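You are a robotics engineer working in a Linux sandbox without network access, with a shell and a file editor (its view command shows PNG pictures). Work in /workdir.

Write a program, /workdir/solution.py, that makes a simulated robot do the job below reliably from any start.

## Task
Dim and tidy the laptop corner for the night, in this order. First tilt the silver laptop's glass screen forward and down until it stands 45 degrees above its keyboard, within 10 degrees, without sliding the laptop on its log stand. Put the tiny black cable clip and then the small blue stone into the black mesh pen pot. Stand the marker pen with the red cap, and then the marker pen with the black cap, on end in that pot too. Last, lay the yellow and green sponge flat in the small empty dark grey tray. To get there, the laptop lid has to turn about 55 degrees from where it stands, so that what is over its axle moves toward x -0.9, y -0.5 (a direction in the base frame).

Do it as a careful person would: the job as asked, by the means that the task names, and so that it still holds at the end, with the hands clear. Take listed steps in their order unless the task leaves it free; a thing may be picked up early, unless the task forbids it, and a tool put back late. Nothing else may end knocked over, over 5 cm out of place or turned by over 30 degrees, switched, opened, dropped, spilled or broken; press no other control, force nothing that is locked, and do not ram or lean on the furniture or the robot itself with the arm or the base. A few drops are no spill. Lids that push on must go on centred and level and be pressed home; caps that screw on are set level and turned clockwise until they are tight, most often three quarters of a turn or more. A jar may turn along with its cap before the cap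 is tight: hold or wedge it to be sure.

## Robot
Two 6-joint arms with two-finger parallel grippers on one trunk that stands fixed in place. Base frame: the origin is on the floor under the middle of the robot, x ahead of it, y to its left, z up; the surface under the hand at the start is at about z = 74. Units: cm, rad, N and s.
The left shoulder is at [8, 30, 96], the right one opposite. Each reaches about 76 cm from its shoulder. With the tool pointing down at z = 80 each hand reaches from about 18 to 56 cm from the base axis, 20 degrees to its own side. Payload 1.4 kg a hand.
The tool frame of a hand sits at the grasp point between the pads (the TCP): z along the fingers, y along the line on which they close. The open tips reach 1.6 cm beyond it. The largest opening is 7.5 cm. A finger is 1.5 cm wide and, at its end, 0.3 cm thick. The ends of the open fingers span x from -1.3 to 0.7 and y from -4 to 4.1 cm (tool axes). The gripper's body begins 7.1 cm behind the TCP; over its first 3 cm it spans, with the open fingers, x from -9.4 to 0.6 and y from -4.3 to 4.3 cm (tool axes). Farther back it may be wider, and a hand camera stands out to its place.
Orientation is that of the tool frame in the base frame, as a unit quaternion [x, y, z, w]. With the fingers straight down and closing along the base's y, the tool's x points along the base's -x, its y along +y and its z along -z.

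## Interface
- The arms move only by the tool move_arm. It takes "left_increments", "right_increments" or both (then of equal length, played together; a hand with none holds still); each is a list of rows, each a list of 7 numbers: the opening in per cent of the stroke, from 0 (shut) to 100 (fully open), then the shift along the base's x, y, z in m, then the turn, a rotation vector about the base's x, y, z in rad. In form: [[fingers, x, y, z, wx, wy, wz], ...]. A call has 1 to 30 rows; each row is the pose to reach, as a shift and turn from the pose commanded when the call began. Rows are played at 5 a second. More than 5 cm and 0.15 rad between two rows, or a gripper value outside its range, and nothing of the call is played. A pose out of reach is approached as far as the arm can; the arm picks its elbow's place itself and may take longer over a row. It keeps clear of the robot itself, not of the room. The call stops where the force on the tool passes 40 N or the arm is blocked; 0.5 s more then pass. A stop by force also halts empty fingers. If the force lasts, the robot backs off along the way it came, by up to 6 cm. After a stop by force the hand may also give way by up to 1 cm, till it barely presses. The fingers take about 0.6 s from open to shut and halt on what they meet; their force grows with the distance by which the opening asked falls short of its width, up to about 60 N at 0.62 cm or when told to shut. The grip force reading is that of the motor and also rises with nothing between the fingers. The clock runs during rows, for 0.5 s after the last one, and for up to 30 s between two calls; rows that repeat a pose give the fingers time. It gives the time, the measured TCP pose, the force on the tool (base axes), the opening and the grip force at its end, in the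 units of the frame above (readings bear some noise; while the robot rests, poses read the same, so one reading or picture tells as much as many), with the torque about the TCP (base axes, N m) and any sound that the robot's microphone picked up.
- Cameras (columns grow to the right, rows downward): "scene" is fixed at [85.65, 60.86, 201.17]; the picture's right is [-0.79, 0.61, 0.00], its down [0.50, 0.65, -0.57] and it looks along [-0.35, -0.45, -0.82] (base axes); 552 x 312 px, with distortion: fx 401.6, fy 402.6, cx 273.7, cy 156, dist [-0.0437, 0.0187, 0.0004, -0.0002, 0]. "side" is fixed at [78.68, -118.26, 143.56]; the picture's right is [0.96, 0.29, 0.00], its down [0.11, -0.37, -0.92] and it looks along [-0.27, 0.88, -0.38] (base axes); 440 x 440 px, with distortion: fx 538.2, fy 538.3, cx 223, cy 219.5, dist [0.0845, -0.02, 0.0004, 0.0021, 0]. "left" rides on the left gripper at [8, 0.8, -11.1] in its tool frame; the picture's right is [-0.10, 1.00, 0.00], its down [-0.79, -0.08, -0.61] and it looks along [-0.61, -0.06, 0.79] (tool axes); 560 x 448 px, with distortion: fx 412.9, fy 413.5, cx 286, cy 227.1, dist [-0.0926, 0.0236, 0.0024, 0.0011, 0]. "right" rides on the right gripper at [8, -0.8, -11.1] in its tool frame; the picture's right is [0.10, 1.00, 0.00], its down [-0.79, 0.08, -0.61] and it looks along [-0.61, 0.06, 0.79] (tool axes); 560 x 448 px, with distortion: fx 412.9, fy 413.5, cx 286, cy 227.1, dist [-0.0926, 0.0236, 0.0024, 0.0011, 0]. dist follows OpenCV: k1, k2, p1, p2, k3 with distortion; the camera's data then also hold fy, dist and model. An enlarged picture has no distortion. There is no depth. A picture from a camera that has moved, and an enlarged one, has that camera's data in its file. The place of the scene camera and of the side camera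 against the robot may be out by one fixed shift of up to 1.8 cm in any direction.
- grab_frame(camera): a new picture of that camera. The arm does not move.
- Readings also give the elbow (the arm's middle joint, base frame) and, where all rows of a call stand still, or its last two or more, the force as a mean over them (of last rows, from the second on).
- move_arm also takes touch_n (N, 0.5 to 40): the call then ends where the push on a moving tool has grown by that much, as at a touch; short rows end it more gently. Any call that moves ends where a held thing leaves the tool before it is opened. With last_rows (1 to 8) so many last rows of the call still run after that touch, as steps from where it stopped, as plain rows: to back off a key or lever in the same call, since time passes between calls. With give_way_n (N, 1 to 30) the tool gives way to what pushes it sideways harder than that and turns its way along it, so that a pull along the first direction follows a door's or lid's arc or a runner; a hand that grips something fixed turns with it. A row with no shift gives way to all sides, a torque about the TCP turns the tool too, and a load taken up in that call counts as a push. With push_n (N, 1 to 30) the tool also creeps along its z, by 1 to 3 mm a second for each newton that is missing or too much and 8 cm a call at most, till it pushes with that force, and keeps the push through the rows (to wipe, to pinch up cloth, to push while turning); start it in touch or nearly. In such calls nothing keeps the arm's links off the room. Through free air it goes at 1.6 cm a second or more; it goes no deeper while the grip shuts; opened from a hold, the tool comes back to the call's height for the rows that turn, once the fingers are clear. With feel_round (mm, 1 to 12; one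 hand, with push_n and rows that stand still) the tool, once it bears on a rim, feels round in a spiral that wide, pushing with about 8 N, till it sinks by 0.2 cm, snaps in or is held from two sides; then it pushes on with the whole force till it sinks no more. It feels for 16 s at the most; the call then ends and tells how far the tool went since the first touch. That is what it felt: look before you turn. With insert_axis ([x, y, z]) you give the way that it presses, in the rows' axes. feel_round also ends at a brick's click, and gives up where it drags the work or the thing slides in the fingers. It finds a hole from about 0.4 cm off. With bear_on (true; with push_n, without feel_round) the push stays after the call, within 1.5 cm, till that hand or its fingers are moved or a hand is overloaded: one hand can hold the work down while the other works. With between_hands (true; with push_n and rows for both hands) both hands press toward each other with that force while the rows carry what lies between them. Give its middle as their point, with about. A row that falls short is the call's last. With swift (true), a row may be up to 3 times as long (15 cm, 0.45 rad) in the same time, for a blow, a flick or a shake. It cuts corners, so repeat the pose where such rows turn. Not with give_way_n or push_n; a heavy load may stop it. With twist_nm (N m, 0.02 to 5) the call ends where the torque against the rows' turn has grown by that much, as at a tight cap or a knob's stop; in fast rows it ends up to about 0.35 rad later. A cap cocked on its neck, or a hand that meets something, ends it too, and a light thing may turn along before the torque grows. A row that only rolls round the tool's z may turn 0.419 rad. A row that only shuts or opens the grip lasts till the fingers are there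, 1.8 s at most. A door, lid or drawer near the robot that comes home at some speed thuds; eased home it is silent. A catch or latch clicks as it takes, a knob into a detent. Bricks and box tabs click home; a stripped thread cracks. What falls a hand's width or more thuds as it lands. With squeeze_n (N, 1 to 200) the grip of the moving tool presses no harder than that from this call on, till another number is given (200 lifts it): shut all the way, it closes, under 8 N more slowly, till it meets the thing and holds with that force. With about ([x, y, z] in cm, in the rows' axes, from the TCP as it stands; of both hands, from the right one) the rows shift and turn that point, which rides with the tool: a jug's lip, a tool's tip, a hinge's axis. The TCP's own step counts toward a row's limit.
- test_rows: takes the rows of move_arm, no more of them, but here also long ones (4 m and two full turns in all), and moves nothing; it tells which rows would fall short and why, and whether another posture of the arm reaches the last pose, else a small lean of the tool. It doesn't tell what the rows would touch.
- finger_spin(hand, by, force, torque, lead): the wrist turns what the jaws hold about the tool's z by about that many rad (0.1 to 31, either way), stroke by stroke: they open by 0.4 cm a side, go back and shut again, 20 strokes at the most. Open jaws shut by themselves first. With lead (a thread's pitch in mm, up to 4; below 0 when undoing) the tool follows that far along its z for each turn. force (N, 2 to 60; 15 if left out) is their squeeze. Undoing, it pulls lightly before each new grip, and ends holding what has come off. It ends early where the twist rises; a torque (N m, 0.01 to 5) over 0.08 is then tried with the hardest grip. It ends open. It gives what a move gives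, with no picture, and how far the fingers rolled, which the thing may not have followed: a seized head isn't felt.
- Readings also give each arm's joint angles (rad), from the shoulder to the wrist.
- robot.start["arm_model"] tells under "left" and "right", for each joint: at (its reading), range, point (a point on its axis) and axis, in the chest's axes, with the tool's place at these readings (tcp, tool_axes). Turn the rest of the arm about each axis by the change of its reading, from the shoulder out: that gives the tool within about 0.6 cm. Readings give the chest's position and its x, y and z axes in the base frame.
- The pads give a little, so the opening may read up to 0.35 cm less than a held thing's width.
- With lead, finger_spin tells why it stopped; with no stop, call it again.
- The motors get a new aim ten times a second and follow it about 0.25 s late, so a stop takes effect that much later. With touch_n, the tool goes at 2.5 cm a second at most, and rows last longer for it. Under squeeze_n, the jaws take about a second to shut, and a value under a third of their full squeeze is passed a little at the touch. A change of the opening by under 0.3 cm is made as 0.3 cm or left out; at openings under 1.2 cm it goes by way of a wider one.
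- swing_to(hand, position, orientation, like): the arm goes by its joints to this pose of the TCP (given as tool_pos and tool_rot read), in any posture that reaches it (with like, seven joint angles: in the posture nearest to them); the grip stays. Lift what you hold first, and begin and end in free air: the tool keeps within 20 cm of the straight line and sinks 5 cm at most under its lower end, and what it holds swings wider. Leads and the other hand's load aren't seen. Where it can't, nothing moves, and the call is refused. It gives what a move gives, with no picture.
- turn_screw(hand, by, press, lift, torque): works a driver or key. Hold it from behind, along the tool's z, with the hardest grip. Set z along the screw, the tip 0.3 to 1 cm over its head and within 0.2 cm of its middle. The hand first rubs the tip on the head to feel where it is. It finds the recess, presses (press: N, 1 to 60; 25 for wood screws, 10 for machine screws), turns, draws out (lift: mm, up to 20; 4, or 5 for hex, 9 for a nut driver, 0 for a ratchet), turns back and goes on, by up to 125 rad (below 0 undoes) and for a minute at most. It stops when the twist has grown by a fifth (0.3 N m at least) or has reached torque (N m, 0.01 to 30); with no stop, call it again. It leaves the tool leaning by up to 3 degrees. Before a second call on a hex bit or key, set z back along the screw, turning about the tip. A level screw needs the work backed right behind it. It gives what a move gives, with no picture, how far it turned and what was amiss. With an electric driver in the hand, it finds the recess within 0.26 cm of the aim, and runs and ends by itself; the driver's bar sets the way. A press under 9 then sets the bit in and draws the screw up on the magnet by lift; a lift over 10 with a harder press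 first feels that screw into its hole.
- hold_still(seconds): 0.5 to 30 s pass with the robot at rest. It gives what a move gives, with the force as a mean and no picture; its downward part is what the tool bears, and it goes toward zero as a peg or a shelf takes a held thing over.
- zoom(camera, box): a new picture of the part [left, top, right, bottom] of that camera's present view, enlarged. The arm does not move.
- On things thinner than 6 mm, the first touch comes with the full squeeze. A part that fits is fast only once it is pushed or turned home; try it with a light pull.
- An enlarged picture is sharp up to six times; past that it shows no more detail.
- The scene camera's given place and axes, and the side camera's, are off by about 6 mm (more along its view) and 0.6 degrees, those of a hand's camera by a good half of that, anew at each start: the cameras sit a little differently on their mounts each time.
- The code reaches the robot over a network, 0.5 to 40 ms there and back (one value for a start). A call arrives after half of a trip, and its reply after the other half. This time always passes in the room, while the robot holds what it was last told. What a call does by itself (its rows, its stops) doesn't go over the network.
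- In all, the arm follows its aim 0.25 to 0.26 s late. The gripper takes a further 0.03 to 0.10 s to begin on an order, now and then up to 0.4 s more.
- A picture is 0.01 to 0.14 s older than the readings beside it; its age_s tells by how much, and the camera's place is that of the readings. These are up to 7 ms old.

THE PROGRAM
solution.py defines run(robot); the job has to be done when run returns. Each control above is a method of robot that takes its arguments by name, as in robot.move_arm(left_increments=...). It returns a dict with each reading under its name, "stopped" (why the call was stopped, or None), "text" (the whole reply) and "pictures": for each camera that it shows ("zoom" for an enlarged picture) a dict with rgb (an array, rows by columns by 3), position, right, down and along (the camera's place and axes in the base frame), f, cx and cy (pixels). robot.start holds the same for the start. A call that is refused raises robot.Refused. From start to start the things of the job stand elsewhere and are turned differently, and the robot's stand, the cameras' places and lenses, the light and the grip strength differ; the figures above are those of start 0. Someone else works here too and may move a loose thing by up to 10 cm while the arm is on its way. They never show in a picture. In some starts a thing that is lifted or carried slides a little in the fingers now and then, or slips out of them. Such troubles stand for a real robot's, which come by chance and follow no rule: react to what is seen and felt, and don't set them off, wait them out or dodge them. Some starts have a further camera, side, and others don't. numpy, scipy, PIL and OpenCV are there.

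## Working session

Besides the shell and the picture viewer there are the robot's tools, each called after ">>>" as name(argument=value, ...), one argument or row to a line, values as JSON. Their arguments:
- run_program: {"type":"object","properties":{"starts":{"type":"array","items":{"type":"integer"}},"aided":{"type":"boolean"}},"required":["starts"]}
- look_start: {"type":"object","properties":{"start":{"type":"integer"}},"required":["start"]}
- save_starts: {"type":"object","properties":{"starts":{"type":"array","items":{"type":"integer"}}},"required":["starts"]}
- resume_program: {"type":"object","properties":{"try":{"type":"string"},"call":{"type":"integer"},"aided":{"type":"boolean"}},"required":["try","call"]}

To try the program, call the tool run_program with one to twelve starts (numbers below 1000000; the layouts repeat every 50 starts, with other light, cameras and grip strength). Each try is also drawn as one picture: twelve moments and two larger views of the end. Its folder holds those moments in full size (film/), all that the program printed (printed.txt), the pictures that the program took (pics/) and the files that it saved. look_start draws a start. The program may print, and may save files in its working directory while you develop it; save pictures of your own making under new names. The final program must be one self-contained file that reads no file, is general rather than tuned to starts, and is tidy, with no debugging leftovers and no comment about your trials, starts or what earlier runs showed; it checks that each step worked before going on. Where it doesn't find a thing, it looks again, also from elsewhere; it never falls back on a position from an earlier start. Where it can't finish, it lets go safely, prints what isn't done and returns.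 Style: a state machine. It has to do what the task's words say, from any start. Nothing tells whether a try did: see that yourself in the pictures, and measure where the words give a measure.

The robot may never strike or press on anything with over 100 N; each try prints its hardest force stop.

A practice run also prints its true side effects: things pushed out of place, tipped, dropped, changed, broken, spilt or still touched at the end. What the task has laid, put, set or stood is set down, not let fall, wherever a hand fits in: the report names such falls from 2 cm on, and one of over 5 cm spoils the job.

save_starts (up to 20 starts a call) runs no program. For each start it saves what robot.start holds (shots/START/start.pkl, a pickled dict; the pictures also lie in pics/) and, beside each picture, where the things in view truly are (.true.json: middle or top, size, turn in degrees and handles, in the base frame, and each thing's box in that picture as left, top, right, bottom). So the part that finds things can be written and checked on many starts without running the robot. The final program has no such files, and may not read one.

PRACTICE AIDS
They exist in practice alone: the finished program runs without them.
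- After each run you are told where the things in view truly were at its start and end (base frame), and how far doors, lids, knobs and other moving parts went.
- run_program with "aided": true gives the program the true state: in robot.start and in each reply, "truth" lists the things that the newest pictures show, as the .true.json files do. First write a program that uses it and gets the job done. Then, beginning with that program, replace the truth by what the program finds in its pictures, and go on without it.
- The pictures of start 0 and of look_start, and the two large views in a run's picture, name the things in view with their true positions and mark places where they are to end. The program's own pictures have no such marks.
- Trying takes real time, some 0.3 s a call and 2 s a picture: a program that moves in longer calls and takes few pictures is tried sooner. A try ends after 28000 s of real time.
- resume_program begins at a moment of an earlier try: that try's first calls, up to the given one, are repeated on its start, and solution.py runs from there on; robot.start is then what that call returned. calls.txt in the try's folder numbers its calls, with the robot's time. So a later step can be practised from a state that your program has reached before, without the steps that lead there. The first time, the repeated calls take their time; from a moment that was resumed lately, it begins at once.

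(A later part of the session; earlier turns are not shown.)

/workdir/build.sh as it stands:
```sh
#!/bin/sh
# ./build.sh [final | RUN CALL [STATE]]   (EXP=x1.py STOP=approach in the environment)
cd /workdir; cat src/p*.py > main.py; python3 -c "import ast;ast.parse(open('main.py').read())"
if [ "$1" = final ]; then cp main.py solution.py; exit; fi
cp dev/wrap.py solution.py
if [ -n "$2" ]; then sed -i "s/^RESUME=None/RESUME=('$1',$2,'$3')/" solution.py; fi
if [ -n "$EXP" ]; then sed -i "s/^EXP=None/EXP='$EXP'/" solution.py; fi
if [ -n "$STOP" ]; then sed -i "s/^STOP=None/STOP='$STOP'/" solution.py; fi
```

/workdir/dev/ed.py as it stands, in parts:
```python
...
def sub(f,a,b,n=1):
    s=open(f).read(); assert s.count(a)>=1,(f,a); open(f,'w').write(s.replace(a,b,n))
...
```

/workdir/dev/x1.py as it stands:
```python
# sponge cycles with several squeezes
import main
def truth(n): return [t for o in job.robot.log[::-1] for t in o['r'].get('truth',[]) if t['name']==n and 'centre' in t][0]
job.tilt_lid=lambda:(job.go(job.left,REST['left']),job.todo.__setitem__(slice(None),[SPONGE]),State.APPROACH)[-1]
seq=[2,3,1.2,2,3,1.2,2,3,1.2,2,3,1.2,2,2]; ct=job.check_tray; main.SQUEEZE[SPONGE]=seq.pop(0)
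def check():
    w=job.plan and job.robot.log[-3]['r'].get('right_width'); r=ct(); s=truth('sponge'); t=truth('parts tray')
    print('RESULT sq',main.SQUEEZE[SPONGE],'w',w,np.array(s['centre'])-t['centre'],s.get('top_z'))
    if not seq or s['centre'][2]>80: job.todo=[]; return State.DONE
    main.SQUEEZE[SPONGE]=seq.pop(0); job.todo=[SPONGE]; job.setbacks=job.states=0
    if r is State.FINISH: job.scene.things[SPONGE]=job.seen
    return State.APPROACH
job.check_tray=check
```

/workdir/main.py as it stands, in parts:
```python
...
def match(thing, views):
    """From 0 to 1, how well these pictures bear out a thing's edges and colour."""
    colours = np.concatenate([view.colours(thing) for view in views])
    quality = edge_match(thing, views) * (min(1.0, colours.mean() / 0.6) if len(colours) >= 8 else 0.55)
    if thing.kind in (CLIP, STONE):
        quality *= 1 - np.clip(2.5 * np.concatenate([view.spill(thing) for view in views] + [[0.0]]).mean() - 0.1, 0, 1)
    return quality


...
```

```bash
cd /workdir; cat dev/wrap.py dev/ev.py dev/t9.py dev/ed.py; ./build.sh; cd dev; time python3 t9.py 2>&1 | tail -45
```

```text
import sys,time,traceback,pickle,os,json,zlib; sys.path[:0]=['/workdir','/workdir/dev']
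import numpy as np, main
from main import *
from rec import Rec
import snap
np.set_printoptions(precision=2,suppress=True,linewidth=170)
RESUME=None
STOP=None
EXP=None
def run(robot):
    R=Rec(robot); t0=time.process_time(); first=None
    if RESUME:
        first,data=pickle.load(open(f'/workdir/runs/{RESUME[0]}/snaps.pkl','rb'))[RESUME[1]][0]
        job=Job.__new__(Job); R.log[0]['origin']=RESUME
        job.__dict__.update(Job(Rec(type('R',(),dict(Refused=robot.Refused,start=pickle.load(open(f'/workdir/runs/{RESUME[0]}/start.pkl','rb')))))).__dict__)
        job.__dict__.update(snap.loads(zlib.decompress(data),R)); job.survey=lambda:State[(RESUME[2] or first).upper()]
        R.log[0]['r']={**{k:v for k,v in pickle.load(open(f'/workdir/runs/{RESUME[0]}/start.pkl','rb')).items() if k=='pictures'},**R.log[0]['r']}
        pickle.dump(pickle.load(open(f'/workdir/runs/{RESUME[0]}/start.pkl','rb')),open('start.pkl','wb'))
    else: job=Job(R); pickle.dump(robot.start,open('start.pkl','wb'))
    snaps={}; base=RESUME[1] if RESUME else 0
    def traced(name):
        f=getattr(job,name)
        def g():
            if name==STOP: job.todo=[]; return State.DONE
            print(f'[{base+len(R.log)-1} t{job.right.time:.0f}] {name}',end=' ' if QUIET else '\n')
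            snaps.setdefault(base+len(R.log)-1,[]).append((name,zlib.compress(snap.dumps(job),1)))
            R.log[-1].setdefault('states',[]).append(name); return f()
        setattr(job,name,g)
    QUIET=True
    for s in State:
        if s is not State.DONE: traced(s.name.lower())
    look=job.look
    def look2(arm):
        v=look(arm); h=job.hold
        R.log[-1]['ctx']=dict(side=arm.side,errors=arm.errors.copy(),mount=arm.mount,leeway=arm.mount_leeway,hold=h and (h.kind.name,h.pose,h.foot,h.width),tool=job.right.tool(),rwidth=job.right.width,watching=job.watching,things={k.name:t.state.copy() for k,t in job.scene.things.items()})
        return v
    job.look=look2
    if EXP: exec(open("/workdir/dev/"+EXP).read(),dict(globals(),job=job))
    try: job.run()
    except Exception: print(traceback.format_exc())
    finally: print('cpu',round(time.process_time()-t0),'calls',len(R.log)); R.save(); pickle.dump(snaps,open('snaps.pkl','wb'))
# end state of aided runs
from off import *
for d in sys.argv[1:]:
    G=Log(d); last={}; first={}
    for o in G.L:
        seen={}
        for t in o['r'].get('truth',[]):
            if 'centre' in t or t['name']=='laptop lid': seen.setdefault(t['name'],[]).append(t)
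        for n,ts in seen.items():
            if n!='marker pen' or len(ts)==2: last[n]=ts; first.setdefault(n,ts)
    P=last['pen pot'][0]; p=np.array(P['centre']); R=turn(z=np.radians(P['yaw']))[:2,:2]
    rel=lambda t:((np.array(t['centre'])-p)[:2]@R).round(1)
    s=f"{d} lid {last['laptop lid'][0]['now']} pot moved {np.linalg.norm(p-first['pen pot'][0]['centre']):.1f}"
    for n in('cable clip','blue stone'): s+=f" | {n[-5:]} {rel(last[n][0])} z{last[n][0]['centre'][2]}"
    for t in last['marker pen']: s+=f" | pen {rel(t)} z{t['centre'][2]} tilt {t.get('tilt')} foot {t.get('foot_top_z',[0])[0]}"
    s+=f" | sponge {(np.array(last['sponge'][0]['centre'])-last['parts tray'][0]['centre']).round(1)} {last['sponge'][0]['top_z']}"
    print(s)
from off import *
from multiprocessing import Pool
def setup(st):
    rb=R(); rb.start=pickle.load(open(f'../shots/{st}/start.pkl','rb')); A=Arm(rb,'right'); L=Arm(rb,'left'); S=Scene([A,L]); S.things=true_things(shot_truth(st))
    px,py=S.things[LID].state[:2]
    free=((MAP_X<px+5)&(np.hypot(MAP_X-px+15.8,MAP_Y-py+80)>5.5)&(np.hypot(MAP_X-px+6,MAP_Y-py+72)>5.5)).astype(np.uint8)
    S.clutter=CELL*(cv2.distanceTransform(free,cv2.DIST_L2,3)-cv2.distanceTransform(1-free,cv2.DIST_L2,3))
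    return S,A,L
def desc(p): return 'none' if p is None else f'{p.score:.1f}/t{np.arccos(-p.pose[2,2]):.2f}'
def one(st):
    S,A,L=setup(st); out=f'{st:2d} '; rng=np.random.default_rng(st)
    if len(S.things)<8: return out+'missing truth'
    S.things[LID].state[4]=45*DEG; L.joints=L.solve(REST['left'])
    for K in (CLIP,STONE,RED_MARKER,BLACK_MARKER,SPONGE):
        t0=time.time(); g,direct=plan_grasp(S,A,S.things[K]); S.things.pop(K); out+=' | '
        if g is None: out+='NOGRASP'; continue
        g.hold.width={CLIP:1.6,STONE:2.7}.get(K,1.9)
        if not direct:
            out+='RE '; rests=[resting(K,p.pose@g.hold.pose) for p in plan_setting_down(Room(S,A,g.hold),g.hold)]
            g=next((x[0] for x in (plan_grasp(S,A,r) for r in rests) if x[1]),None)
            if g is None: out+='NOPLACE'; continue
        p=plan_placing(S,A,g.hold); out+=(desc(g)+' '+desc(p) if K in (*MARKERS,SPONGE) or p is None else 'ok')
        if K is STONE: a=rng.uniform(0,6.3); S.lying={STONE:1.7*toward(a)[:2],CLIP:2.2*toward(a+rng.uniform(1.8,4.5))[:2]}
        if K in MARKERS and p:
            f=apply(p.pose,g.hold.ends()[0])-S.things[POT].state[:3]; o=f*[1,1,0]/np.linalg.norm(f[:2]); f=2.85*o+.8*UP
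            out+=f' r{floor_room(S,f[None])[0]:.1f}'; S.standing[K]=np.linspace(f,f+13.4*(np.cos(.54)*UP-np.sin(.54)*o),18)
        if time.time()-t0>2: out+=f' {time.time()-t0:.0f}s'
    return out
if __name__=='__main__':
    with Pool(2) as p:
        for o in p.imap(one,[int(a) for a in sys.argv[1:]] or range(40)): print(o,flush=True)
G,A,V,S,P,J=('/workdir/src/'+n for n in('p1_geometry.py','p2_arm.py','p3_vision.py','p4_scene.py','p5_plans.py','p6_job.py'))
def sub(f,a,b,n=1):
    s=open(f).read(); assert s.count(a)>=1,(f,a); open(f,'w').write(s.replace(a,b,n))
def between(f,a,b,new):
    s=open(f).read(); i=s.index(a); j=s.index(b,i+1); open(f,'w').write(s[:i]+new+s[j:])
 0  | ok | ok 3s | 8.2/t0.14 6.6/t1.47 r1.5 4s | 5.8/t0.14 3.8/t1.44 r0.5 3s | 3.8/t0.00 1.4/t0.00
 1  | ok | ok 4s | 9.3/t0.00 7.0/t1.45 r1.3 3s | 7.3/t0.42 5.9/t1.16 r1.4 3s | 2.9/t0.00 0.6/t0.10
 2  | ok | ok 4s | 6.0/t0.14 5.0/t1.50 r1.3 3s | RE 4.7/t0.14 3.0/t1.44 r0.5 11s | 3.4/t0.00 1.0/t0.00
 3  | ok | ok 4s | 9.0/t0.14 6.7/t1.36 r1.3 3s | 0.8/t0.28 0.8/t1.55 r1.4 3s | 3.4/t0.00 1.0/t0.00
 4  | ok | ok 4s | 7.6/t0.14 5.4/t1.46 r1.0 2s | 4.6/t0.28 3.6/t1.54 r0.9 3s | 3.5/t0.00 1.0/t0.00
 5  | ok | ok 4s | 6.9/t0.00 5.3/t1.46 r1.3 4s | 4.6/t0.28 4.6/t1.35 r1.0 5s | 3.8/t0.14 1.5/t0.14
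 6  | ok | ok 4s | 7.2/t0.00 5.3/t1.51 r1.3 4s | 5.0/t0.14 2.9/t1.46 r0.3 3s | 3.7/t0.14 1.5/t0.14
 7  | ok | ok 4s | 8.4/t0.14 6.3/t1.53 r1.1 3s | 4.6/t0.42 5.4/t1.25 r1.5 4s | 3.9/t0.00 1.5/t0.00
 8  | ok | ok 4s | 8.6/t0.00 7.7/t1.50 r1.4 4s | 8.4/t0.28 6.3/t1.19 r1.2 2s | 3.7/t0.14 1.5/t0.14
 9  | ok | ok 4s | 8.5/t0.28 6.3/t1.10 r1.4 | RE 5.9/t0.14 3.4/t1.28 r0.3 5s | 4.0/t0.00 1.5/t0.00
10  | ok | ok 4s | 8.2/t0.14 6.3/t1.43 r1.4 4s | RE 6.1/t0.14 4.1/t1.50 r0.8 8s | 3.7/t0.00 1.5/t0.00
11  | ok | ok 3s | 7.1/t0.14 5.2/t1.47 r1.0 4s | 4.5/t0.28 3.9/t1.48 r0.9 4s | 3.9/t0.00 1.5/t0.00
12  | ok | ok 3s | 9.3/t0.14 7.6/t1.52 r1.3 3s | RE 8.4/t0.14 6.3/t1.34 r1.4 6s | 3.1/t0.00 0.9/t0.10
13  | ok | ok 4s | 9.4/t0.14 6.9/t1.48 r1.2 2s | 6.7/t0.28 5.2/t1.21 r1.2 3s | 3.5/t0.28 1.5/t0.28
14  | ok | ok 3s | 8.1/t0.14 5.9/t1.26 r1.2 3s | 3.9/t0.42 3.3/t1.38 r0.8 3s | 3.3/t0.28 1.5/t0.28
15  | ok | ok 3s | 7.7/t0.42 5.8/t1.33 r1.4 4s | 6.1/t0.42 4.4/t1.19 r0.9 3s | 2.5/t0.00 0.3/t0.20
16  | ok | ok 4s | 7.4/t0.14 5.2/t1.46 r0.9 3s | 3.4/t0.28 3.9/t1.20 r1.0 7s | 3.4/t0.00 1.0/t0.00
17  | ok | ok 2s | 9.1/t0.00 6.8/t1.45 r1.5 3s | 6.9/t0.00 5.0/t1.46 r0.9 4s | 2.3/t0.14 0.3/t0.24
18  | ok | ok 4s | 9.1/t0.42 6.6/t1.13 r1.4 | 2.8/t0.20 3.8/t1.51 r0.5 3s | 2.9/t0.00 0.7/t0.10
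19  | ok | ok 2s | 9.5/t0.28 7.2/t1.38 r1.2 | 8.1/t0.42 6.0/t1.21 r1.4 3s | 2.6/t0.00 0.3/t0.20
20  | ok | ok 4s | 6.6/t0.14 4.4/t1.41 r0.6 4s | RE 6.4/t0.42 4.5/t1.41 r1.0 6s | 3.6/t0.14 1.5/t0.14
21  | ok | ok 4s | 6.7/t0.28 4.5/t1.10 r0.7 | 4.2/t0.46 4.1/t1.34 r0.9 3s | 3.9/t0.00 1.5/t0.00
22  | ok | ok 3s | 8.0/t0.28 5.9/t1.46 r1.6 | RE 6.1/t0.42 4.3/t1.25 r0.7 4s | 4.0/t0.00 1.5/t0.00
23  | ok | ok 3s | 4.3/t0.14 4.5/t1.40 r0.7 | 4.3/t0.28 3.9/t1.41 r1.1 3s | 2.7/t0.00 0.3/t0.20
24  | ok | ok 3s | 6.5/t0.14 4.5/t1.41 r0.8 4s | 6.3/t0.28 4.2/t1.54 r1.0 3s | 3.5/t0.00 1.0/t0.00
25  | ok | ok 3s | 10.1/t0.14 7.7/t1.33 r1.6 | 7.5/t0.00 5.8/t1.47 r1.4 3s | 4.0/t0.00 1.5/t0.00
26  | ok | ok 3s | 7.3/t0.14 5.3/t1.59 r1.4 3s | 5.2/t0.14 3.7/t1.49 r0.7 3s | 3.8/t0.00 1.5/t0.00
27  | ok | ok 3s | 7.5/t0.14 6.1/t1.33 r1.4 | 1.1/t0.28 1.6/t1.58 r0.7 2s | 3.6/t0.14 1.5/t0.14
28  | ok | ok 3s | 8.0/t0.14 7.2/t1.47 r1.2 3s | 4.7/t0.24 5.3/t1.62 r1.3 2s | 3.8/t0.00 1.5/t0.00
29  | ok | ok 3s | 7.6/t0.28 5.4/t1.27 r1.1 | 5.3/t0.28 3.5/t1.40 r0.8 | 3.9/t0.00 1.5/t0.00
30  | ok | ok 3s | 7.7/t0.14 5.3/t1.26 r0.9 | 6.6/t0.28 4.5/t1.55 r1.0 2s | 3.3/t0.00 0.9/t0.10
31  | ok | ok 3s | 9.9/t0.14 7.7/t1.32 r1.3 | 8.1/t0.28 6.3/t1.18 r1.4 | 3.9/t0.00 1.5/t0.00
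32  | ok | ok 3s | RE 7.7/t0.00 5.4/t1.44 r1.2 2s | 2.2/t0.14 2.2/t1.56 r-0.0 2s | 3.9/t0.00 1.5/t0.00
33  | ok | ok 3s | 5.6/t0.14 5.6/t1.42 r1.2 | RE 5.6/t0.28 3.1/t1.24 r0.8 4s | 3.4/t0.28 1.5/t0.28
34  | ok | ok 3s | 9.3/t0.14 7.0/t1.27 r1.4 3s | 6.4/t0.14 4.2/t1.62 r1.1 3s | 3.9/t0.00 1.5/t0.00
35  | ok | ok 4s | 7.0/t0.14 5.1/t1.45 r0.8 3s | 4.2/t0.28 4.4/t1.48 r1.1 | 3.6/t0.14 1.5/t0.14
36  | ok | ok 4s | 7.0/t0.14 5.1/t1.47 r0.8 3s | 5.6/t0.28 3.5/t1.26 r0.6 2s | 3.2/t0.00 0.9/t0.10
37  | ok | ok 4s | 7.1/t0.28 4.9/t1.48 r1.3 | 3.4/t0.14 2.2/t1.51 r0.6 4s | 3.8/t0.00 1.4/t0.00
38  | ok | ok 3s | 7.7/t0.00 5.3/t1.60 r1.4 3s | 5.5/t0.14 3.5/t1.50 r0.6 4s | 2.8/t0.00 0.3/t0.20
39  | ok | ok 3s | 4.8/t0.14 4.6/t1.56 r1.1 2s | 2.7/t0.34 2.8/t1.23 r0.7 5s | 3.7/t0.00 1.5/t0.00
real	4m5.983s
user	8m1.949s
sys	0m0.411s
```

```bash
cd /workdir; cat > /tmp/e.py <<'E'
from ed import *
sub(V,"if len(colours) >= 8 else 0.55)","if len(colours) >= 8 else 0.65)")
E
PYTHONPATH=dev python3 /tmp/e.py; ./build.sh
```

```text
(no output)
```

>>> run_program(
  starts=[15,16,18,19,20,23],
  aided=true,
)

```text
start 15: the program ran to its end; ended at 456 s after 175 calls; force stops 0; side effects: none; picture: runs/024_start15/film.png
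truly, at the start (base frame, cm): laptop lid middle [64.0, 22.9, 95.8], turned to 100.1 degrees (shut 0.0, open 125.0); cable clip middle [37.2, -32.6, 75.1], turned 133.0 degrees; pen pot middle [62.0, -12.0, 78.9], turned -90.0 degrees; blue stone middle [44.7, -11.2, 75.2], turned 129.0 degrees; marker pen middle [44.8, -40.9, 74.9], turned 44.0 degrees; pen pot top [62.0, -12.0, 74.4], turned -90.0 degrees; marker pen middle [51.0, -15.0, 74.9], turned -90.0 degrees; sponge middle [40.1, -24.8, 75.6]; parts tray top [61.0, -34.3, 74.3], turned 90.0 degrees; laptop control key middle [44.7, 27.0, 84.2], slid to -0.0 (shut 0.0, open 0.2); laptop function key middle [45.8, 25.1, 84.2], slid to -0.0 (shut 0.0, open 0.2); laptop shift key middle [47.1, 27.1, 84.2], slid to -0.0 (shut 0.0, open 0.2); laptop caps key middle [48.5, 29.2, 84.2], slid to -0.0 (shut 0.0, open 0.2); laptop alt key middle [46.9, 23.2, 84.2], slid to -0.0 (shut 0.0, open 0.2); laptop a key middle [49.6, 27.3, 84.2], slid to -0.0 (shut 0.0, open 0.2); laptop tab key middle [50.3, 30.2, 84.2], slid to -0.0 (shut 0.0, open 0.2)
truly, at the end (base frame, cm): laptop lid middle [54.9, 17.7, 92.1], turned to 41.1 degrees (shut 0.0, open 125.0); cable clip middle [60.2, -12.1, 75.1], turned 95.0 degrees; pen pot middle [62.1, -12.6, 78.9], turned -90.0 degrees; blue stone middle [63.3, -11.8, 75.8], turned 57.0 degrees; marker pen middle [62.3, -12.2, 80.6], turned 91.0 degrees; pen pot top [62.1, -12.6, 74.4], turned -90.0 degrees; marker pen middle [60.6, -12.1, 80.8], turned 92.0 degrees; sponge middle [60.7, -34.5, 76.0]; parts tray top [60.8, -34.3, 74.3], turned 90.0 degrees; laptop shift key middle [47.1, 27.1, 84.2], slid to -0.0 (shut 0.0, open 0.2); computer mouse middle [46.5, -58.1,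 76.1], turned -92.0 degrees; computer mouse scroll wheel middle [49.2, -57.9, 76.7], turned to -0.0 degrees (shut 0.0, open 360.0); charging pad middle [56.2, -50.0, 74.5], turned -90.0 degrees; parts tray middle [60.8, -34.3, 74.8], turned 90.0 degrees; laptop space key middle [50.7, 16.6, 84.2], slid to -0.0 (shut 0.0, open 0.2)
truly, parts that move: laptop lid turns from 0 (shut) to 125 (open) degrees: 100.1 at the start, 41.1 to 100.1 on the way, 41.1 at the end; laptop control key slides from 0 (shut) to 2 (open) mm: -0 at the start, -0 to -0 on the way, -0 at the end; laptop function key slides from 0 (shut) to 2 (open) mm: -0 at the start, -0 to -0 on the way, -0 at the end; laptop shift key slides from 0 (shut) to 2 (open) mm: -0 at the start, -0 to -0 on the way, -0 at the end; laptop caps key slides from 0 (shut) to 2 (open) mm: -0 at the start, -0 to -0 on the way, -0 at the end; laptop alt key slides from 0 (shut) to 2 (open) mm: -0 at the start, -0 to -0 on the way, -0 at the end; laptop a key slides from 0 (shut) to 2 (open) mm: -0 at the start, -0 to -0 on the way, -0 at the end; laptop tab key slides from 0 (shut) to 2 (open) mm: -0 at the start, -0 to -0 on the way, -0 at the end
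[0 t0] survey [17 t29] find_lid [26 t70] tilt_lid [35 t70] check_lid The screen stands at 42 degrees.
Done: tilt the laptop's screen to 45 degrees.
[37 t117] approach [41 t127] grasp [46 t139] aim [48 t144] put_in [56 t162] check_pot lying {'cable clip': array([-2.6,  0.6])}
Done: put the cable clip into the pot.
[60 t167] approach [64 t177] grasp [69 t189] aim [71 t194] put_in [79 t212] check_pot lying {'blue stone': array([1.8, 0.6]), 'cable clip': array([-2.4,  0.8])}
Done: put the blue stone into the pot.
[83 t217] approach [87 t229] grasp [92 t241] aim [94 t244] offer align 0.88 [ 0.7  -2.03 -1.2 ]
pot 0.88 [ 0.   -0.32  0.  ] held 0.8 [ 0.18  0.34 -0.3  -0.01 -0.02]
[98 t250] stand short 0.25 spot [-0.   -2.85  0.4 ] score 6.8
[109 t281] check_pot standing marker with the red cap 0.69 [[ 0.5  -2.79  0.74]
 [ 0.5   3.9  11.47]]
Done: stand the marker with the red cap in the pot.
[113 t298] approach [117 t310] grasp [122 t322] aim [124 t330] offer align 0.75 [-1.07  0.37  1.2 ]
pot 0.72 [-0.05 -0.59  0.  ] held 0.89 [-0.04 -0.06 -0.02  0.   -0.  ]
[128 t336] stand short 0.18 spot [-1.43 -2.47  0.4 ] score 5.9
[140 t368] check_pot standing marker with the red cap 0.38 [[-0.59 -1.88  0.77]
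 [-3.37  1.86 12.52]]
standing marker with the black cap 0.61 [[-1.54 -2.35  0.77]
 [-2.79  2.53 12.36]]
Done: stand the marker with the black cap in the pot.
[144 t384] approach [148 t396] grasp [153 t407] aim [155 t410] lay laid 0.97 [-0.11 -0.25  0.57  1.59 -0.03] [169 t440] check_tray laid 0.8 [-0.01 -0.37  0.46  1.6  -0.01] sponge [5.3  3.89] [ 0.44  0.08 -0.34 -0.01 -0.  ]
Done: lay the sponge in the tray.
[173 t450] finish cpu 91 calls 176

start 16: the program ran to its end; ended at 494 s after 182 calls; force stops 0; side effects: none; picture: runs/024_start16/film.png
truly, at the start (base frame, cm): laptop lid middle [59.0, 27.9, 95.8], turned to 100.1 degrees (shut 0.0, open 125.0); cable clip middle [39.6, -15.0, 75.1], turned 16.0 degrees; pen pot middle [55.8, -9.2, 78.9], turned -105.0 degrees; blue stone middle [40.2, -4.2, 75.2], turned 52.0 degrees; marker pen middle [35.0, -33.0, 74.9], turned -168.0 degrees; pen pot top [55.8, -9.2, 74.4], turned -105.0 degrees; marker pen middle [48.9, -22.6, 74.9], turned 91.0 degrees; sponge middle [29.9, -8.8, 75.6]; parts tray top [56.0, -22.0, 74.3], turned -90.0 degrees; laptop function key middle [40.8, 30.1, 84.2], slid to -0.0 (shut 0.0, open 0.2); laptop control key middle [39.7, 32.0, 84.2], slid to -0.0 (shut 0.0, open 0.2); laptop alt key middle [41.9, 28.2, 84.2], slid to -0.0 (shut 0.0, open 0.2); laptop shift key middle [42.1, 32.1, 84.2], slid to -0.0 (shut 0.0, open 0.2); laptop z key middle [43.8, 29.3, 84.2], slid to -0.0 (shut 0.0, open 0.2); laptop a key middle [44.6, 32.3, 84.2], slid to -0.0 (shut 0.0, open 0.2); laptop caps key middle [43.5, 34.2, 84.2], slid to -0.0 (shut 0.0, open 0.2)
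truly, at the end (base frame, cm): laptop lid middle [50.6, 23.1, 93.0], turned to 47.1 degrees (shut 0.0, open 125.0); cable clip middle [56.7, -10.3, 75.5], turned -174.0 degrees; pen pot middle [56.0, -8.8, 78.9], turned -105.0 degrees; blue stone middle [55.9, -7.2, 75.8], turned 28.0 degrees; marker pen middle [56.8, -9.0, 80.5], turned -151.0 degrees; pen pot top [56.0, -8.8, 74.4], turned -105.0 degrees; marker pen middle [53.5, -8.5, 81.1], turned 18.0 degrees; sponge middle [55.5, -22.2, 76.0]; parts tray top [56.0, -22.0, 74.3], turned -90.0 degrees; laptop shift key middle [42.1, 32.1, 84.2], slid to -0.0 (shut 0.0, open 0.2); computer mouse middle [41.5, -53.1, 76.1], turned -92.0 degrees; computer mouse scroll wheel middle [44.2, -52.9, 76.7], turned to -0.0 degrees (shut 0.0, open 360.0); charging pad middle [51.2, -45.0, 74.5], turned -90.0 degrees; laptop space key middle [45.7, 21.6, 84.2], slid to -0.0 (shut 0.0, open 0.2); laptop middle [47.9, 19.5, 83.5], turned -60.0 degrees; parts tray middle [56.0, -22.0, 74.8], turned -90.0 degrees
truly, parts that move: laptop lid turns from 0 (shut) to 125 (open) degrees: 100.1 at the start, 47.1 to 100.1 on the way, 47.1 at the end; laptop function key slides from 0 (shut) to 2 (open) mm: -0 at the start, -0 to -0 on the way, -0 at the end; laptop control key slides from 0 (shut) to 2 (open) mm: -0 at the start, -0 to -0 on the way, -0 at the end; laptop alt key slides from 0 (shut) to 2 (open) mm: -0 at the start, -0 to -0 on the way, -0 at the end; laptop shift key slides from 0 (shut) to 2 (open) mm: -0 at the start, -0 to -0 on the way, -0 at the end; laptop z key slides from 0 (shut) to 2 (open) mm: -0 at the start, -0 to -0 on the way, -0 at the end; laptop a key slides from 0 (shut) to 2 (open) mm: -0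 at the start, -0 to -0 on the way, -0 at the end; laptop caps key slides from 0 (shut) to 2 (open) mm: -0 at the start, -0 to -0 on the way, -0 at the end
[0 t0] survey [17 t28] find_lid [26 t72] tilt_lid [32 t72] check_lid The screen stands at 47 degrees.
Done: tilt the laptop's screen to 45 degrees.
[34 t116] approach [38 t125] grasp [44 t139] aim [46 t143] put_in [54 t160] check_pot lying {'cable clip': array([ 1.2, -1. ])}
Done: put the cable clip into the pot.
[58 t169] approach [62 t182] grasp [67 t194] aim [69 t201] put_in [77 t219] check_pot lying {'blue stone': array([0.2, 1.4]), 'cable clip': array([ 0. , -1.4])}
Done: put the blue stone into the pot.
[81 t228] approach [85 t240] grasp Setback in GRASP: stopped in row 8 (right hand): the held thing left the tool; the commanded pose is now the measured one
[90 t252] recover [91 t253] search [95 t262] approach [99 t274] grasp [104 t286] aim [106 t289] offer align 0.89 [ 0.1  -0.91  0.  ]
pot 0.9 [ 0.26 -0.16  0.  ] held 0.81 [-0.22 -0.05  0.01 -0.    0.03]
[109 t296] stand short 0.31 spot [-2.75 -0.74  0.4 ] score 4.4
[119 t323] check_pot standing marker with the red cap 0.76 [[-1.82 -1.43  0.75]
 [ 3.88  0.93 11.78]]
Done: stand the marker with the red cap in the pot.
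[123 t340] approach [127 t354] grasp [132 t366] aim [134 t372] offer align 0.69 [ 1.17 -1.86 -1.2 ]
pot 0.65 [ 0.32 -0.38  0.  ] held 0.82 [-0.24  0.05  0.21  0.01 -0.1 ]
[137 t378] offer pot 0.66 [-0.1  -0.05  0.  ] held 0.83 [-0.13 -0.02 -0.02  0.01 -0.01]
[139 t390] stand short 0.25 spot [-2.75  0.74  0.4 ] score 4.8
[150 t411] check_pot standing marker with the red cap 0.63 [[-1.33 -1.42  0.76]
 [ 3.88  0.98 12.02]]
standing marker with the black cap 0.63 [[-2.99  0.02  0.8 ]
 [-2.8   0.7  13.42]]
Done: stand the marker with the black cap in the pot.
[154 t429] approach [159 t446] grasp [164 t457] aim [166 t461] lay laid 0.99 [-0.2  -0.2   0.49  1.56 -0.  ] [176 t479] check_tray laid 0.89 [-0.34 -0.33  0.35  1.56  0.04] sponge [4.99 3.9 ] [ 0.2  -0.17  0.11  0.02  0.  ]
Done: lay the sponge in the tray.
[180 t487] finish cpu 113 calls 183

start 18: the program ran to its end; ended at 533 s after 194 calls; force stops 0; side effects: none; picture: runs/024_start18/film.png
truly, at the start (base frame, cm): laptop lid middle [59.0, 27.9, 95.8], turned to 100.1 degrees (shut 0.0, open 125.0); cable clip middle [43.0, -28.1, 75.1], turned -4.0 degrees; pen pot middle [57.0, -7.0, 78.9], turned -90.0 degrees; blue stone middle [30.4, -3.4, 75.2], turned 129.0 degrees; marker pen middle [32.0, -28.9, 74.9], turned -13.0 degrees; pen pot top [57.0, -7.0, 74.4], turned -90.0 degrees; marker pen middle [43.6, -17.5, 74.9], turned 61.0 degrees; sponge middle [32.5, -15.9, 75.6]; parts tray top [56.5, -19.9, 74.3], turned -94.0 degrees; laptop function key middle [40.8, 30.1, 84.2], slid to -0.0 (shut 0.0, open 0.2); laptop control key middle [39.7, 32.0, 84.2], slid to -0.0 (shut 0.0, open 0.2); laptop alt key middle [41.9, 28.2, 84.2], slid to -0.0 (shut 0.0, open 0.2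); laptop shift key middle [42.1, 32.1, 84.2], slid to -0.0 (shut 0.0, open 0.2); laptop z key middle [43.8, 29.3, 84.2], slid to -0.0 (shut 0.0, open 0.2); laptop a key middle [44.6, 32.3, 84.2], slid to -0.0 (shut 0.0, open 0.2); laptop caps key middle [43.5, 34.2, 84.2], slid to -0.0 (shut 0.0, open 0.2)
truly, at the end (base frame, cm): laptop lid middle [50.5, 23.0, 92.8], turned to 45.8 degrees (shut 0.0, open 125.0); cable clip middle [56.7, -8.9, 75.5], turned 106.0 degrees; pen pot middle [57.2, -6.9, 78.9], turned -89.0 degrees; blue stone middle [58.4, -6.3, 75.6], turned 16.0 degrees; marker pen middle [57.9, -6.7, 80.5], turned -11.0 degrees; pen pot top [57.2, -6.9, 74.4], turned -89.0 degrees; marker pen middle [56.6, -8.2, 80.8], turned 173.0 degrees; sponge middle [56.0, -19.9, 76.0]; parts tray top [56.5, -19.9, 74.3], turned -94.0 degrees; computer mouse middle [41.5, -53.1, 76.1], turned -92.0 degrees; computer mouse scroll wheel middle [44.2, -52.9, 76.7], turned to -0.0 degrees (shut 0.0, open 360.0); charging pad middle [51.2, -45.0, 74.5], turned -90.0 degrees; laptop five key middle [52.7, 26.8, 84.2], slid to -0.0 (shut 0.0, open 0.2); laptop middle [47.9, 19.5, 83.5], turned -60.0 degrees; laptop six key middle [53.8, 24.9, 84.2], slid to -0.0 (shut 0.0, open 0.2); log laptop stand middle [47.1, 19.9, 78.4], turned -60.0 degrees
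truly, parts that move: laptop lid turns from 0 (shut) to 125 (open) degrees: 100.1 at the start, 45.8 to 100.1 on the way, 45.8 at the end; laptop function key slides from 0 (shut) to 2 (open) mm: -0 at the start, -0 to -0 on the way, -0 at the end; laptop control key slides from 0 (shut) to 2 (open) mm: -0 at the start, -0 to -0 on the way, -0 at the end; laptop alt key slides from 0 (shut) to 2 (open) mm: -0 at the start, -0 to -0 on the way, -0 at the end; laptop shift key slides from 0 (shut) to 2 (open) mm: -0 at the start, -0 to -0 on the way, -0 at the end; laptop z key slides from 0 (shut) to 2 (open) mm: -0 at the start, -0 to -0 on the way, -0 at the end; laptop a key slides from 0 (shut) to 2 (open) mm: -0 at the start, -0 to -0 on the way, -0 at the end; laptop caps key slides from 0 (shut) to 2 (open) mm: -0 at the start, -0 to -0 on the way, -0 at the end
[0 t0] survey [17 t28] find_lid [26 t72] tilt_lid [32 t72] check_lid The screen stands at 46 degrees.
Done: tilt the laptop's screen to 45 degrees.
[34 t116] approach [38 t126] grasp [44 t140] aim [46 t144] put_in [54 t160] check_pot lying {'cable clip': array([-2.2,  0. ])}
Done: put the cable clip into the pot.
[58 t168] approach [63 t187] grasp [68 t200] aim [70 t206] put_in [78 t225] check_pot lying {'blue stone': array([1.2, 1. ]), 'cable clip': array([-0.6, -1.4])}
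Done: put the blue stone into the pot.
[82 t233] approach [86 t242] grasp [94 t259] aim [96 t264] offer align 0.91 [ 1.66 -1.28 -1.2 ]
pot 0.84 [-0.11  0.    0.  ] held 0.81 [-0.15  0.15  0.01 -0.01 -0.03]
[100 t268] stand short 0.04 spot [-2.47  1.43  0.4 ] score 5.3
[111 t300] check_pot standing marker with the red cap 0.68 [[-2.3   1.45  0.74]
 [ 3.93 -0.29 11.6 ]]
Done: stand the marker with the red cap in the pot.
[115 t317] approach [119 t329] grasp [124 t341] aim [126 t345] offer align 0.85 [ 0.69 -1.17 -1.2 ]
pot 0.77 [-0.01 -0.15  0.  ] held 0.91 [ 0.31  0.23  0.05 -0.04 -0.14]
[129 t351] offer [129 t351] set_down [137 t387] approach [141 t396] grasp [147 t410] aim [149 t414] offer align 0.78 [ 0.59 -1.82 -1.2 ]
pot 0.73 [-0.48 -0.32  0.  ] held 0.9 [ 0.33  0.1   0.05 -0.01  0.01]
[152 t420] stand short 0.25 spot [ 2.02 -2.02  0.4 ] score 4.9
[163 t450] check_pot standing marker with the red cap 0.47 [[-2.3   0.96  0.75]
 [ 3.97 -0.2  11.66]]
standing marker with the black cap 0.51 [[ 2.74  0.02  3.11]
 [-5.35  0.72 12.79]]
Done: stand the marker with the black cap in the pot.
[167 t470] approach [171 t482] grasp [176 t493] aim [178 t496] lay laid 0.98 [-0.03 -0.2   0.59  1.55 -0.  ] [188 t516] check_tray laid 0.97 [-0.06  0.19  0.32  1.55  0.02] sponge [4.86 3.69] [ 0.31  0.1   0.05 -0.    0.  ]
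Done: lay the sponge in the tray.
[192 t526] finish cpu 113 calls 195

start 19: the program ran to its end; ended at 441 s after 172 calls; force stops 0; side effects: none; picture: runs/024_start19/film.png
truly, at the start (base frame, cm): laptop lid middle [64.0, 33.0, 95.8], turned to 100.1 degrees (shut 0.0, open 125.0); cable clip middle [45.1, -5.5, 75.1], turned -150.0 degrees; pen pot middle [62.0, -2.0, 78.9], turned -90.0 degrees; blue stone middle [44.9, -0.1, 75.2], turned -142.0 degrees; marker pen middle [42.4, -19.6, 74.9], turned -40.0 degrees; pen pot top [62.0, -2.0, 74.4], turned -90.0 degrees; marker pen middle [51.0, -5.0, 74.9], turned -90.0 degrees; sponge middle [34.7, -1.6, 75.6]; parts tray top [62.1, -19.4, 74.3], turned 90.0 degrees; laptop control key middle [44.7, 37.0, 84.2], slid to -0.0 (shut 0.0, open 0.2); laptop caps key middle [48.5, 39.2, 84.2], slid to -0.0 (shut 0.0, open 0.2); computer mouse middle [46.5, -48.1, 76.1], turned -92.0 degrees; computer mouse scroll wheel middle [49.2, -47.9, 76.7], turned to -0.0 degrees (shut 0.0, open 360.0); laptop shift key middle [47.1, 37.1, 84.2], slid to -0.0 (shut 0.0, open 0.2); laptop tab key middle [50.3, 40.2, 84.2], slid to -0.0 (shut 0.0, open 0.2); charging pad middle [56.2, -40.0, 74.5], turned -90.0 degrees
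truly, at the end (base frame, cm): laptop lid middle [55.2, 27.9, 92.5], turned to 43.7 degrees (shut 0.0, open 125.0); cable clip middle [63.5, -1.4, 75.1], turned -129.0 degrees; pen pot middle [61.9, -2.3, 78.9], turned -90.0 degrees; blue stone middle [61.5, -4.2, 75.6], turned 69.0 degrees; marker pen middle [62.4, -2.5, 80.5], turned -3.0 degrees; pen pot top [61.9, -2.3, 74.4], turned -90.0 degrees; marker pen middle [62.7, -0.5, 81.0], turned -8.0 degrees; sponge middle [62.0, -20.0, 76.0]; parts tray top [62.1, -19.4, 74.3], turned 90.0 degrees; laptop function key middle [45.8, 35.1, 84.2], slid to -0.0 (shut 0.0, open 0.2); laptop shift key middle [47.1, 37.1, 84.2], slid to -0.0 (shut 0.0, open 0.2); laptop caps key middle [48.5, 39.2, 84.2], slid to -0.0 (shut 0.0, open 0.2); laptop alt key middle [46.9, 33.2, 84.2], slid to -0.0 (shut 0.0, open 0.2); laptop tab key middle [50.3, 40.2, 84.2], slid to -0.0 (shut 0.0, open 0.2); laptop a key middle [49.5, 37.3, 84.2], slid to -0.0 (shut 0.0, open 0.2); computer mouse middle [46.5, -48.1, 76.1], turned -92.0 degrees
truly, parts that move: laptop lid turns from 0 (shut) to 125 (open) degrees: 100.1 at the start, 43.7 to 100.1 on the way, 43.7 at the end; laptop control key slides from 0 (shut) to 2 (open) mm: -0 at the start, -0 to -0 on the way, -0 at the end; laptop caps key slides from 0 (shut) to 2 (open) mm: -0 at the start, -0 to -0 on the way, -0 at the end; computer mouse scroll wheel turns from 0 (shut) to 360 (open) degrees: -0 at the start, -0 to -0 on the way, -0 at the end; laptop shift key slides from 0 (shut) to 2 (open) mm: -0 at the start, -0 to -0 on the way, -0 at the end; laptop tab key slides from 0 (shut) to 2 (open) mm: -0 at the start, -0 to -0 on the way, -0 at the end; laptop function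 key slides from 0 (shut) to 2 (open) mm: -0 at the start, -0 to -0 on the way, -0 at the end; laptop a key slides from 0 (shut) to 2 (open) mm: -0 at the start, -0 to -0 on the way, -0 at the end
[0 t0] survey [17 t28] find_lid [26 t68] tilt_lid [33 t68] check_lid The screen stands at 44 degrees.
Done: tilt the laptop's screen to 45 degrees.
[35 t112] approach [39 t124] grasp [44 t136] aim [46 t140] put_in [54 t157] check_pot lying {'cable clip': array([0.6, 1.2])}
Done: put the cable clip into the pot.
[58 t164] approach [62 t174] grasp [67 t186] aim [69 t190] put_in [78 t209] check_pot lying {'blue stone': array([ 0.6, -1.8]), 'cable clip': array([1.6, 1.2])}
Done: put the blue stone into the pot.
[82 t216] approach [86 t225] grasp [91 t237] aim [93 t241] offer align 0.93 [ 1.55 -1.5  -1.2 ]
pot 0.86 [-0.37 -0.21  0.  ] held 0.85 [-0.64 -0.21  0.47 -0.02 -0.02]
[96 t246] stand short 0.02 spot [-2.85  0.    0.4 ] score 7.7
[106 t274] check_pot standing marker with the red cap 0.75 [[-2.79  0.48  0.74]
 [ 3.93 -0.09 11.43]]
Done: stand the marker with the red cap in the pot.
[110 t288] approach [114 t299] grasp [120 t313] aim [123 t324] offer align 0.84 [-0.59 -0.8   0.  ]
pot 0.82 [-0.21 -0.48  0.  ] held 0.72 [-0.25 -0.22  0.47  0.    0.01]
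[126 t329] stand short -0.16 spot [-1.42  2.47  0.4 ] score 5.7
[138 t360] check_pot standing marker with the red cap 0.7 [[-2.79  0.    0.74]
 [ 3.93  0.   11.44]]
standing marker with the black cap 0.56 [[ 0.57  2.47  0.79]
 [ 2.84  1.63 13.2 ]]
Done: stand the marker with the black cap in the pot.
[142 t376] approach [146 t387] grasp [154 t403] aim [156 t407] lay laid 0.98 [ 0.12 -0.39  0.41  1.58 -0.01] [166 t426] check_tray laid 0.93 [ 0.09 -0.49  0.25  1.59  0.01] sponge [5.38 3.3 ] [ 0.1   0.13 -0.    0.03 -0.  ]
Done: lay the sponge in the tray.
[170 t434] finish cpu 87 calls 173

start 20: the program ran to its end; ended at 573 s after 215 calls; force stops 0; side effects: none; picture: runs/024_start20/film.png
truly, at the start (base frame, cm): laptop lid middle [59.0, 27.9, 95.8], turned to 100.1 degrees (shut 0.0, open 125.0); cable clip middle [31.3, -28.4, 75.1], turned 7.0 degrees; pen pot middle [57.0, -7.0, 78.9], turned -90.0 degrees; blue stone middle [30.3, -4.1, 75.2], turned 117.0 degrees; marker pen middle [41.1, -35.3, 74.9], turned 91.0 degrees; pen pot top [57.0, -7.0, 74.4], turned -90.0 degrees; marker pen middle [44.9, -8.8, 74.9], turned -170.0 degrees; sponge middle [40.6, -20.0, 75.6]; parts tray top [54.6, -24.3, 74.3], turned 7.0 degrees; laptop function key middle [40.8, 30.1, 84.2], slid to -0.0 (shut 0.0, open 0.2); laptop control key middle [39.7, 32.0, 84.2], slid to -0.0 (shut 0.0, open 0.2); laptop alt key middle [41.9, 28.2, 84.2], slid to -0.0 (shut 0.0, open 0.2); laptop shift key middle [42.1, 32.1, 84.2], slid to -0.0 (shut 0.0, open 0.2); laptop z key middle [43.8, 29.3, 84.2], slid to -0.0 (shut 0.0, open 0.2); laptop a key middle [44.6, 32.3, 84.2], slid to -0.0 (shut 0.0, open 0.2); laptop x key middle [44.9, 27.4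, 84.2], slid to -0.0 (shut 0.0, open 0.2)
truly, at the end (base frame, cm): laptop lid middle [50.2, 22.8, 92.4], turned to 43.1 degrees (shut 0.0, open 125.0); cable clip middle [55.9, -8.4, 75.1], turned 134.0 degrees; pen pot middle [57.4, -6.9, 78.9], turned -90.0 degrees; blue stone middle [57.2, -5.5, 75.6], turned 27.0 degrees; marker pen middle [56.8, -6.7, 80.6], turned 121.0 degrees; pen pot top [57.4, -6.9, 74.4], turned -90.0 degrees; marker pen middle [58.2, -5.5, 80.9], turned 121.0 degrees; sponge middle [54.4, -24.2, 76.0]; parts tray top [54.5, -24.3, 74.3], turned 7.0 degrees; computer mouse middle [41.5, -53.1, 76.1], turned -92.0 degrees; computer mouse scroll wheel middle [44.2, -52.9, 76.7], turned to -0.0 degrees (shut 0.0, open 360.0); charging pad middle [51.2, -45.0, 74.5], turned -90.0 degrees; parts tray middle [54.5, -24.3, 74.8], turned 7.0 degrees; laptop middle [47.9, 19.5, 83.5], turned -60.0 degrees; log laptop stand middle [47.1, 19.9, 78.4], turned -60.0 degrees; laptop m key middle [50.3, 17.9, 84.2], slid to -0.0 (shut 0.0, open 0.2)
truly, parts that move: laptop lid turns from 0 (shut) to 125 (open) degrees: 100.1 at the start, 43.1 to 100.1 on the way, 43.1 at the end; laptop function key slides from 0 (shut) to 2 (open) mm: -0 at the start, -0 to -0 on the way, -0 at the end; laptop control key slides from 0 (shut) to 2 (open) mm: -0 at the start, -0 to -0 on the way, -0 at the end; laptop alt key slides from 0 (shut) to 2 (open) mm: -0 at the start, -0 to -0 on the way, -0 at the end; laptop shift key slides from 0 (shut) to 2 (open) mm: -0 at the start, -0 to -0 on the way, -0 at the end; laptop z key slides from 0 (shut) to 2 (open) mm: -0 at the start, -0 to -0 on the way, -0 at the end; laptop a key slides from 0 (shut) to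 2 (open) mm: -0 at the start, -0 to -0 on the way, -0 at the end; laptop x key slides from 0 (shut) to 2 (open) mm: -0 at the start, -0 to -0 on the way, -0 at the end
[0 t0] survey [17 t28] find_lid [26 t72] tilt_lid [33 t72] check_lid The screen stands at 43 degrees.
Done: tilt the laptop's screen to 45 degrees.
[35 t117] approach [39 t126] grasp [44 t138] aim [46 t142] put_in [54 t160] check_pot lying {'cable clip': array([-0.6,  0.8])}
Done: put the cable clip into the pot.
[58 t169] approach [62 t182] grasp [68 t195] aim [70 t201] put_in [78 t219] check_pot lying {'blue stone': array([0.2, 1.8]), 'cable clip': array([-1. , -1.2])}
Done: put the blue stone into the pot.
[82 t228] approach [86 t240] grasp [91 t252] aim [93 t256] offer align 0.9 [-0.37 -0.69  0.  ]
pot 0.9 [ 0.16 -0.1   0.  ] held 0.88 [-0.29  0.06 -0.3   0.   -0.04]
[97 t263] stand short 0.02 spot [ 2.02 -2.02  0.4 ] score 4.7
[108 t295] check_pot standing marker with the red cap 0.44 [[ 1.36 -1.87  1.95]
 [-2.93  2.15 13.14]]
[113 t316] search [137 t378] check_pot standing marker with the red cap 0.5 [[ 1.41 -2.31  0.74]
 [-1.44  3.67 11.5 ]]
Done: stand the marker with the red cap in the pot.
[141 t388] approach [145 t397] grasp [151 t411] aim [151 t411] set_down [157 t429] approach [162 t445] grasp [167 t457] aim [169 t463] offer align 0.92 [-0.74 -0.43  0.  ]
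pot 0.91 [-0.32 -0.21  0.  ] held 0.85 [ 0.01 -0.04  0.15  0.03  0.06]
[172 t468] stand short 0.07 spot [ 2.75 -0.74  0.4 ] score 4.9
[183 t499] check_pot standing marker with the red cap 0.47 [[ 1.38 -2.37  0.76]
 [-2.41  1.79 12.08]]
standing marker with the black cap 0.57 [[ 2.76  0.41  3.11]
 [-4.88 -2.29 12.81]]
Done: stand the marker with the black cap in the pot.
[187 t514] approach [191 t523] grasp [197 t536] aim [199 t540] lay laid 0.99 [ 0.02 -0.04  0.69  1.54 -0.01] [209 t558] check_tray laid 0.96 [0.11 0.05 0.3  1.54 0.01] sponge [4.89 3.47] [ 0.04 -0.08  0.03 -0.   -0.  ]
Done: lay the sponge in the tray.
[213 t566] finish cpu 126 calls 216

start 23: the program ran to its end; ended at 501 s after 199 calls; force stops 0; side effects: none; picture: runs/024_start23/film.png
truly, at the start (base frame, cm): laptop lid middle [64.0, 32.9, 95.8], turned to 100.1 degrees (shut 0.0, open 125.0); cable clip middle [44.7, -26.3, 75.1], turned -150.0 degrees; pen pot middle [61.1, -5.1, 78.9], turned 1.0 degrees; blue stone middle [33.5, 1.8, 75.2], turned -114.0 degrees; marker pen middle [46.8, -18.8, 74.9], turned -168.0 degrees; pen pot top [61.1, -5.1, 74.4], turned 1.0 degrees; marker pen middle [53.3, -8.2, 74.9], turned 87.0 degrees; sponge middle [41.0, -7.3, 75.6]; parts tray top [61.0, -17.0, 74.3], turned -90.0 degrees; laptop shift key middle [47.1, 37.1, 84.2], slid to -0.0 (shut 0.0, open 0.2); laptop escape key middle [52.2, 41.3, 84.2], slid to -0.0 (shut 0.0, open 0.2); computer mouse middle [46.5, -48.1, 76.1], turned -92.0 degrees; computer mouse scroll wheel middle [49.2, -47.9, 76.7], turned to -0.0 degrees (shut 0.0, open 360.0); charging pad middle [56.2, -40.0, 74.5], turned -90.0 degrees; laptop e key middle [53.6, 34.5, 84.2], slid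 to -0.0 (shut 0.0, open 0.2); parts tray middle [61.0, -17.0, 74.8], turned -90.0 degrees
truly, at the end (base frame, cm): laptop lid middle [55.4, 28.0, 92.7], turned to 45.1 degrees (shut 0.0, open 125.0); cable clip middle [59.6, -7.0, 75.2], turned 168.0 degrees; pen pot middle [61.5, -6.0, 78.9], turned 4.0 degrees; blue stone middle [61.2, -5.2, 75.6], turned -135.0 degrees; marker pen middle [61.2, -5.3, 80.5], turned -51.0 degrees; pen pot top [61.5, -6.0, 74.4], turned 4.0 degrees; marker pen middle [59.9, -6.2, 80.6], turned -53.0 degrees; sponge middle [60.8, -16.4, 76.0]; parts tray top [61.1, -17.0, 74.3], turned -90.0 degrees; laptop shift key middle [47.1, 37.1, 84.2], slid to -0.0 (shut 0.0, open 0.2); computer mouse middle [46.5, -48.1, 76.1], turned -92.0 degrees; computer mouse scroll wheel middle [49.2, -47.9, 76.7], turned to -0.0 degrees (shut 0.0, open 360.0); laptop f key middle [52.8, 31.6, 84.2], slid to -0.0 (shut 0.0, open 0.2); charging pad middle [56.2, -40.0, 74.5], turned -90.0 degrees; laptop space key middle [50.7, 26.6, 84.2], slid to -0.0 (shut 0.0, open 0.2); laptop r key middle [54.7, 32.6, 84.2], slid to -0.0 (shut 0.0, open 0.2)
truly, parts that move: laptop lid turns from 0 (shut) to 125 (open) degrees: 100.1 at the start, 45.1 to 100.1 on the way, 45.1 at the end; laptop shift key slides from 0 (shut) to 2 (open) mm: -0 at the start, -0 to -0 on the way, -0 at the end; laptop escape key slides from 0 (shut) to 2 (open) mm: -0 at the start, -0 to -0 on the way, -0 at the end; computer mouse scroll wheel turns from 0 (shut) to 360 (open) degrees: -0 at the start, -0 to -0 on the way, -0 at the end; laptop e key slides from 0 (shut) to 2 (open) mm: -0 at the start, -0 to -0 on the way, -0 at the end; midi keyboard tenor d key turns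 from 0 (shut) to 3 (open) degrees: -0 at the start, -0 to -0 on the way, -0 at the end; laptop control key slides from 0 (shut) to 2 (open) mm: -0 at the start, -0 to -0 on the way, -0 at the end; laptop caps key slides from 0 (shut) to 2 (open) mm: -0 at the start, -0 to -0 on the way, -0 at the end
[0 t0] survey [17 t28] find_lid [26 t71] tilt_lid [34 t71] check_lid The screen stands at 45 degrees.
Done: tilt the laptop's screen to 45 degrees.
[36 t116] approach [40 t125] grasp [45 t137] aim [47 t140] put_in [55 t158] check_pot lying {'cable clip': array([-1.8,  0.2])}
Done: put the cable clip into the pot.
[59 t163] approach [63 t175] grasp [68 t187] aim [70 t191] put_in [78 t210] check_pot lying {'blue stone': array([1.2, 0.6]), 'cable clip': array([-2.4, -1.2])}
Done: put the blue stone into the pot.
[82 t217] approach Setback in APPROACH: the marker with the red cap is not where it was
[86 t226] recover [86 t226] search [90 t237] approach [94 t249] grasp [102 t266] aim [104 t269] offer align 0.75 [ 1.12 -2.45 -1.2 ]
pot 0.71 [-0.21 -0.16  0.  ] held 0.78 [ 0.13 -0.15 -0.11 -0.    0.01]
[108 t275] stand short 2.35 spot [-2.02  2.02  0.4 ] score 5.8
[118 t307] offer pot 0.83 [ 0.32 -0.37  0.  ] held 0.84 [-0.46  0.26  0.52  0.02 -0.02]
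[120 t309] stand short 0.38 spot [-0.   -2.85  0.4 ] score 4.3
[130 t329] check_pot standing marker with the red cap 0.61 [[ 1.38 -2.33  0.74]
 [-2.47  3.07 11.5 ]]
Done: stand the marker with the red cap in the pot.
[134 t345] approach [138 t358] grasp [146 t374] aim [149 t382] offer align 0.79 [ 0.53 -1.98 -1.2 ]
pot 0.75 [-0.27 -0.69  0.  ] held 0.75 [ 0.03 -0.06  0.19  0.01 -0.08]
[152 t388] offer pot 0.76 [0.11 0.16 0.  ] held 0.86 [-0.11 -0.27 -0.    0.01  0.01]
[154 t400] stand short 0.29 spot [-0.   -2.85  0.4 ] score 3.0
[165 t421] check_pot standing marker with the red cap 0.37 [[ 0.37 -2.87  0.76]
 [-3.64  1.32 11.99]]
standing marker with the black cap 0.6 [[ 0.38 -2.85  0.75]
 [-3.43  1.86 11.85]]
Done: stand the marker with the black cap in the pot.
[169 t435] approach [173 t443] grasp [181 t460] aim [183 t465] lay laid 0.98 [-0.12  0.57  0.68  1.57  0.01] [193 t485] check_tray laid 0.96 [0.04 0.81 0.26 1.57 0.  ] sponge [5.55 3.48] [ 0.22  0.05  0.02 -0.01  0.  ]
Done: lay the sponge in the tray.
[197 t494] finish cpu 100 calls 200
```

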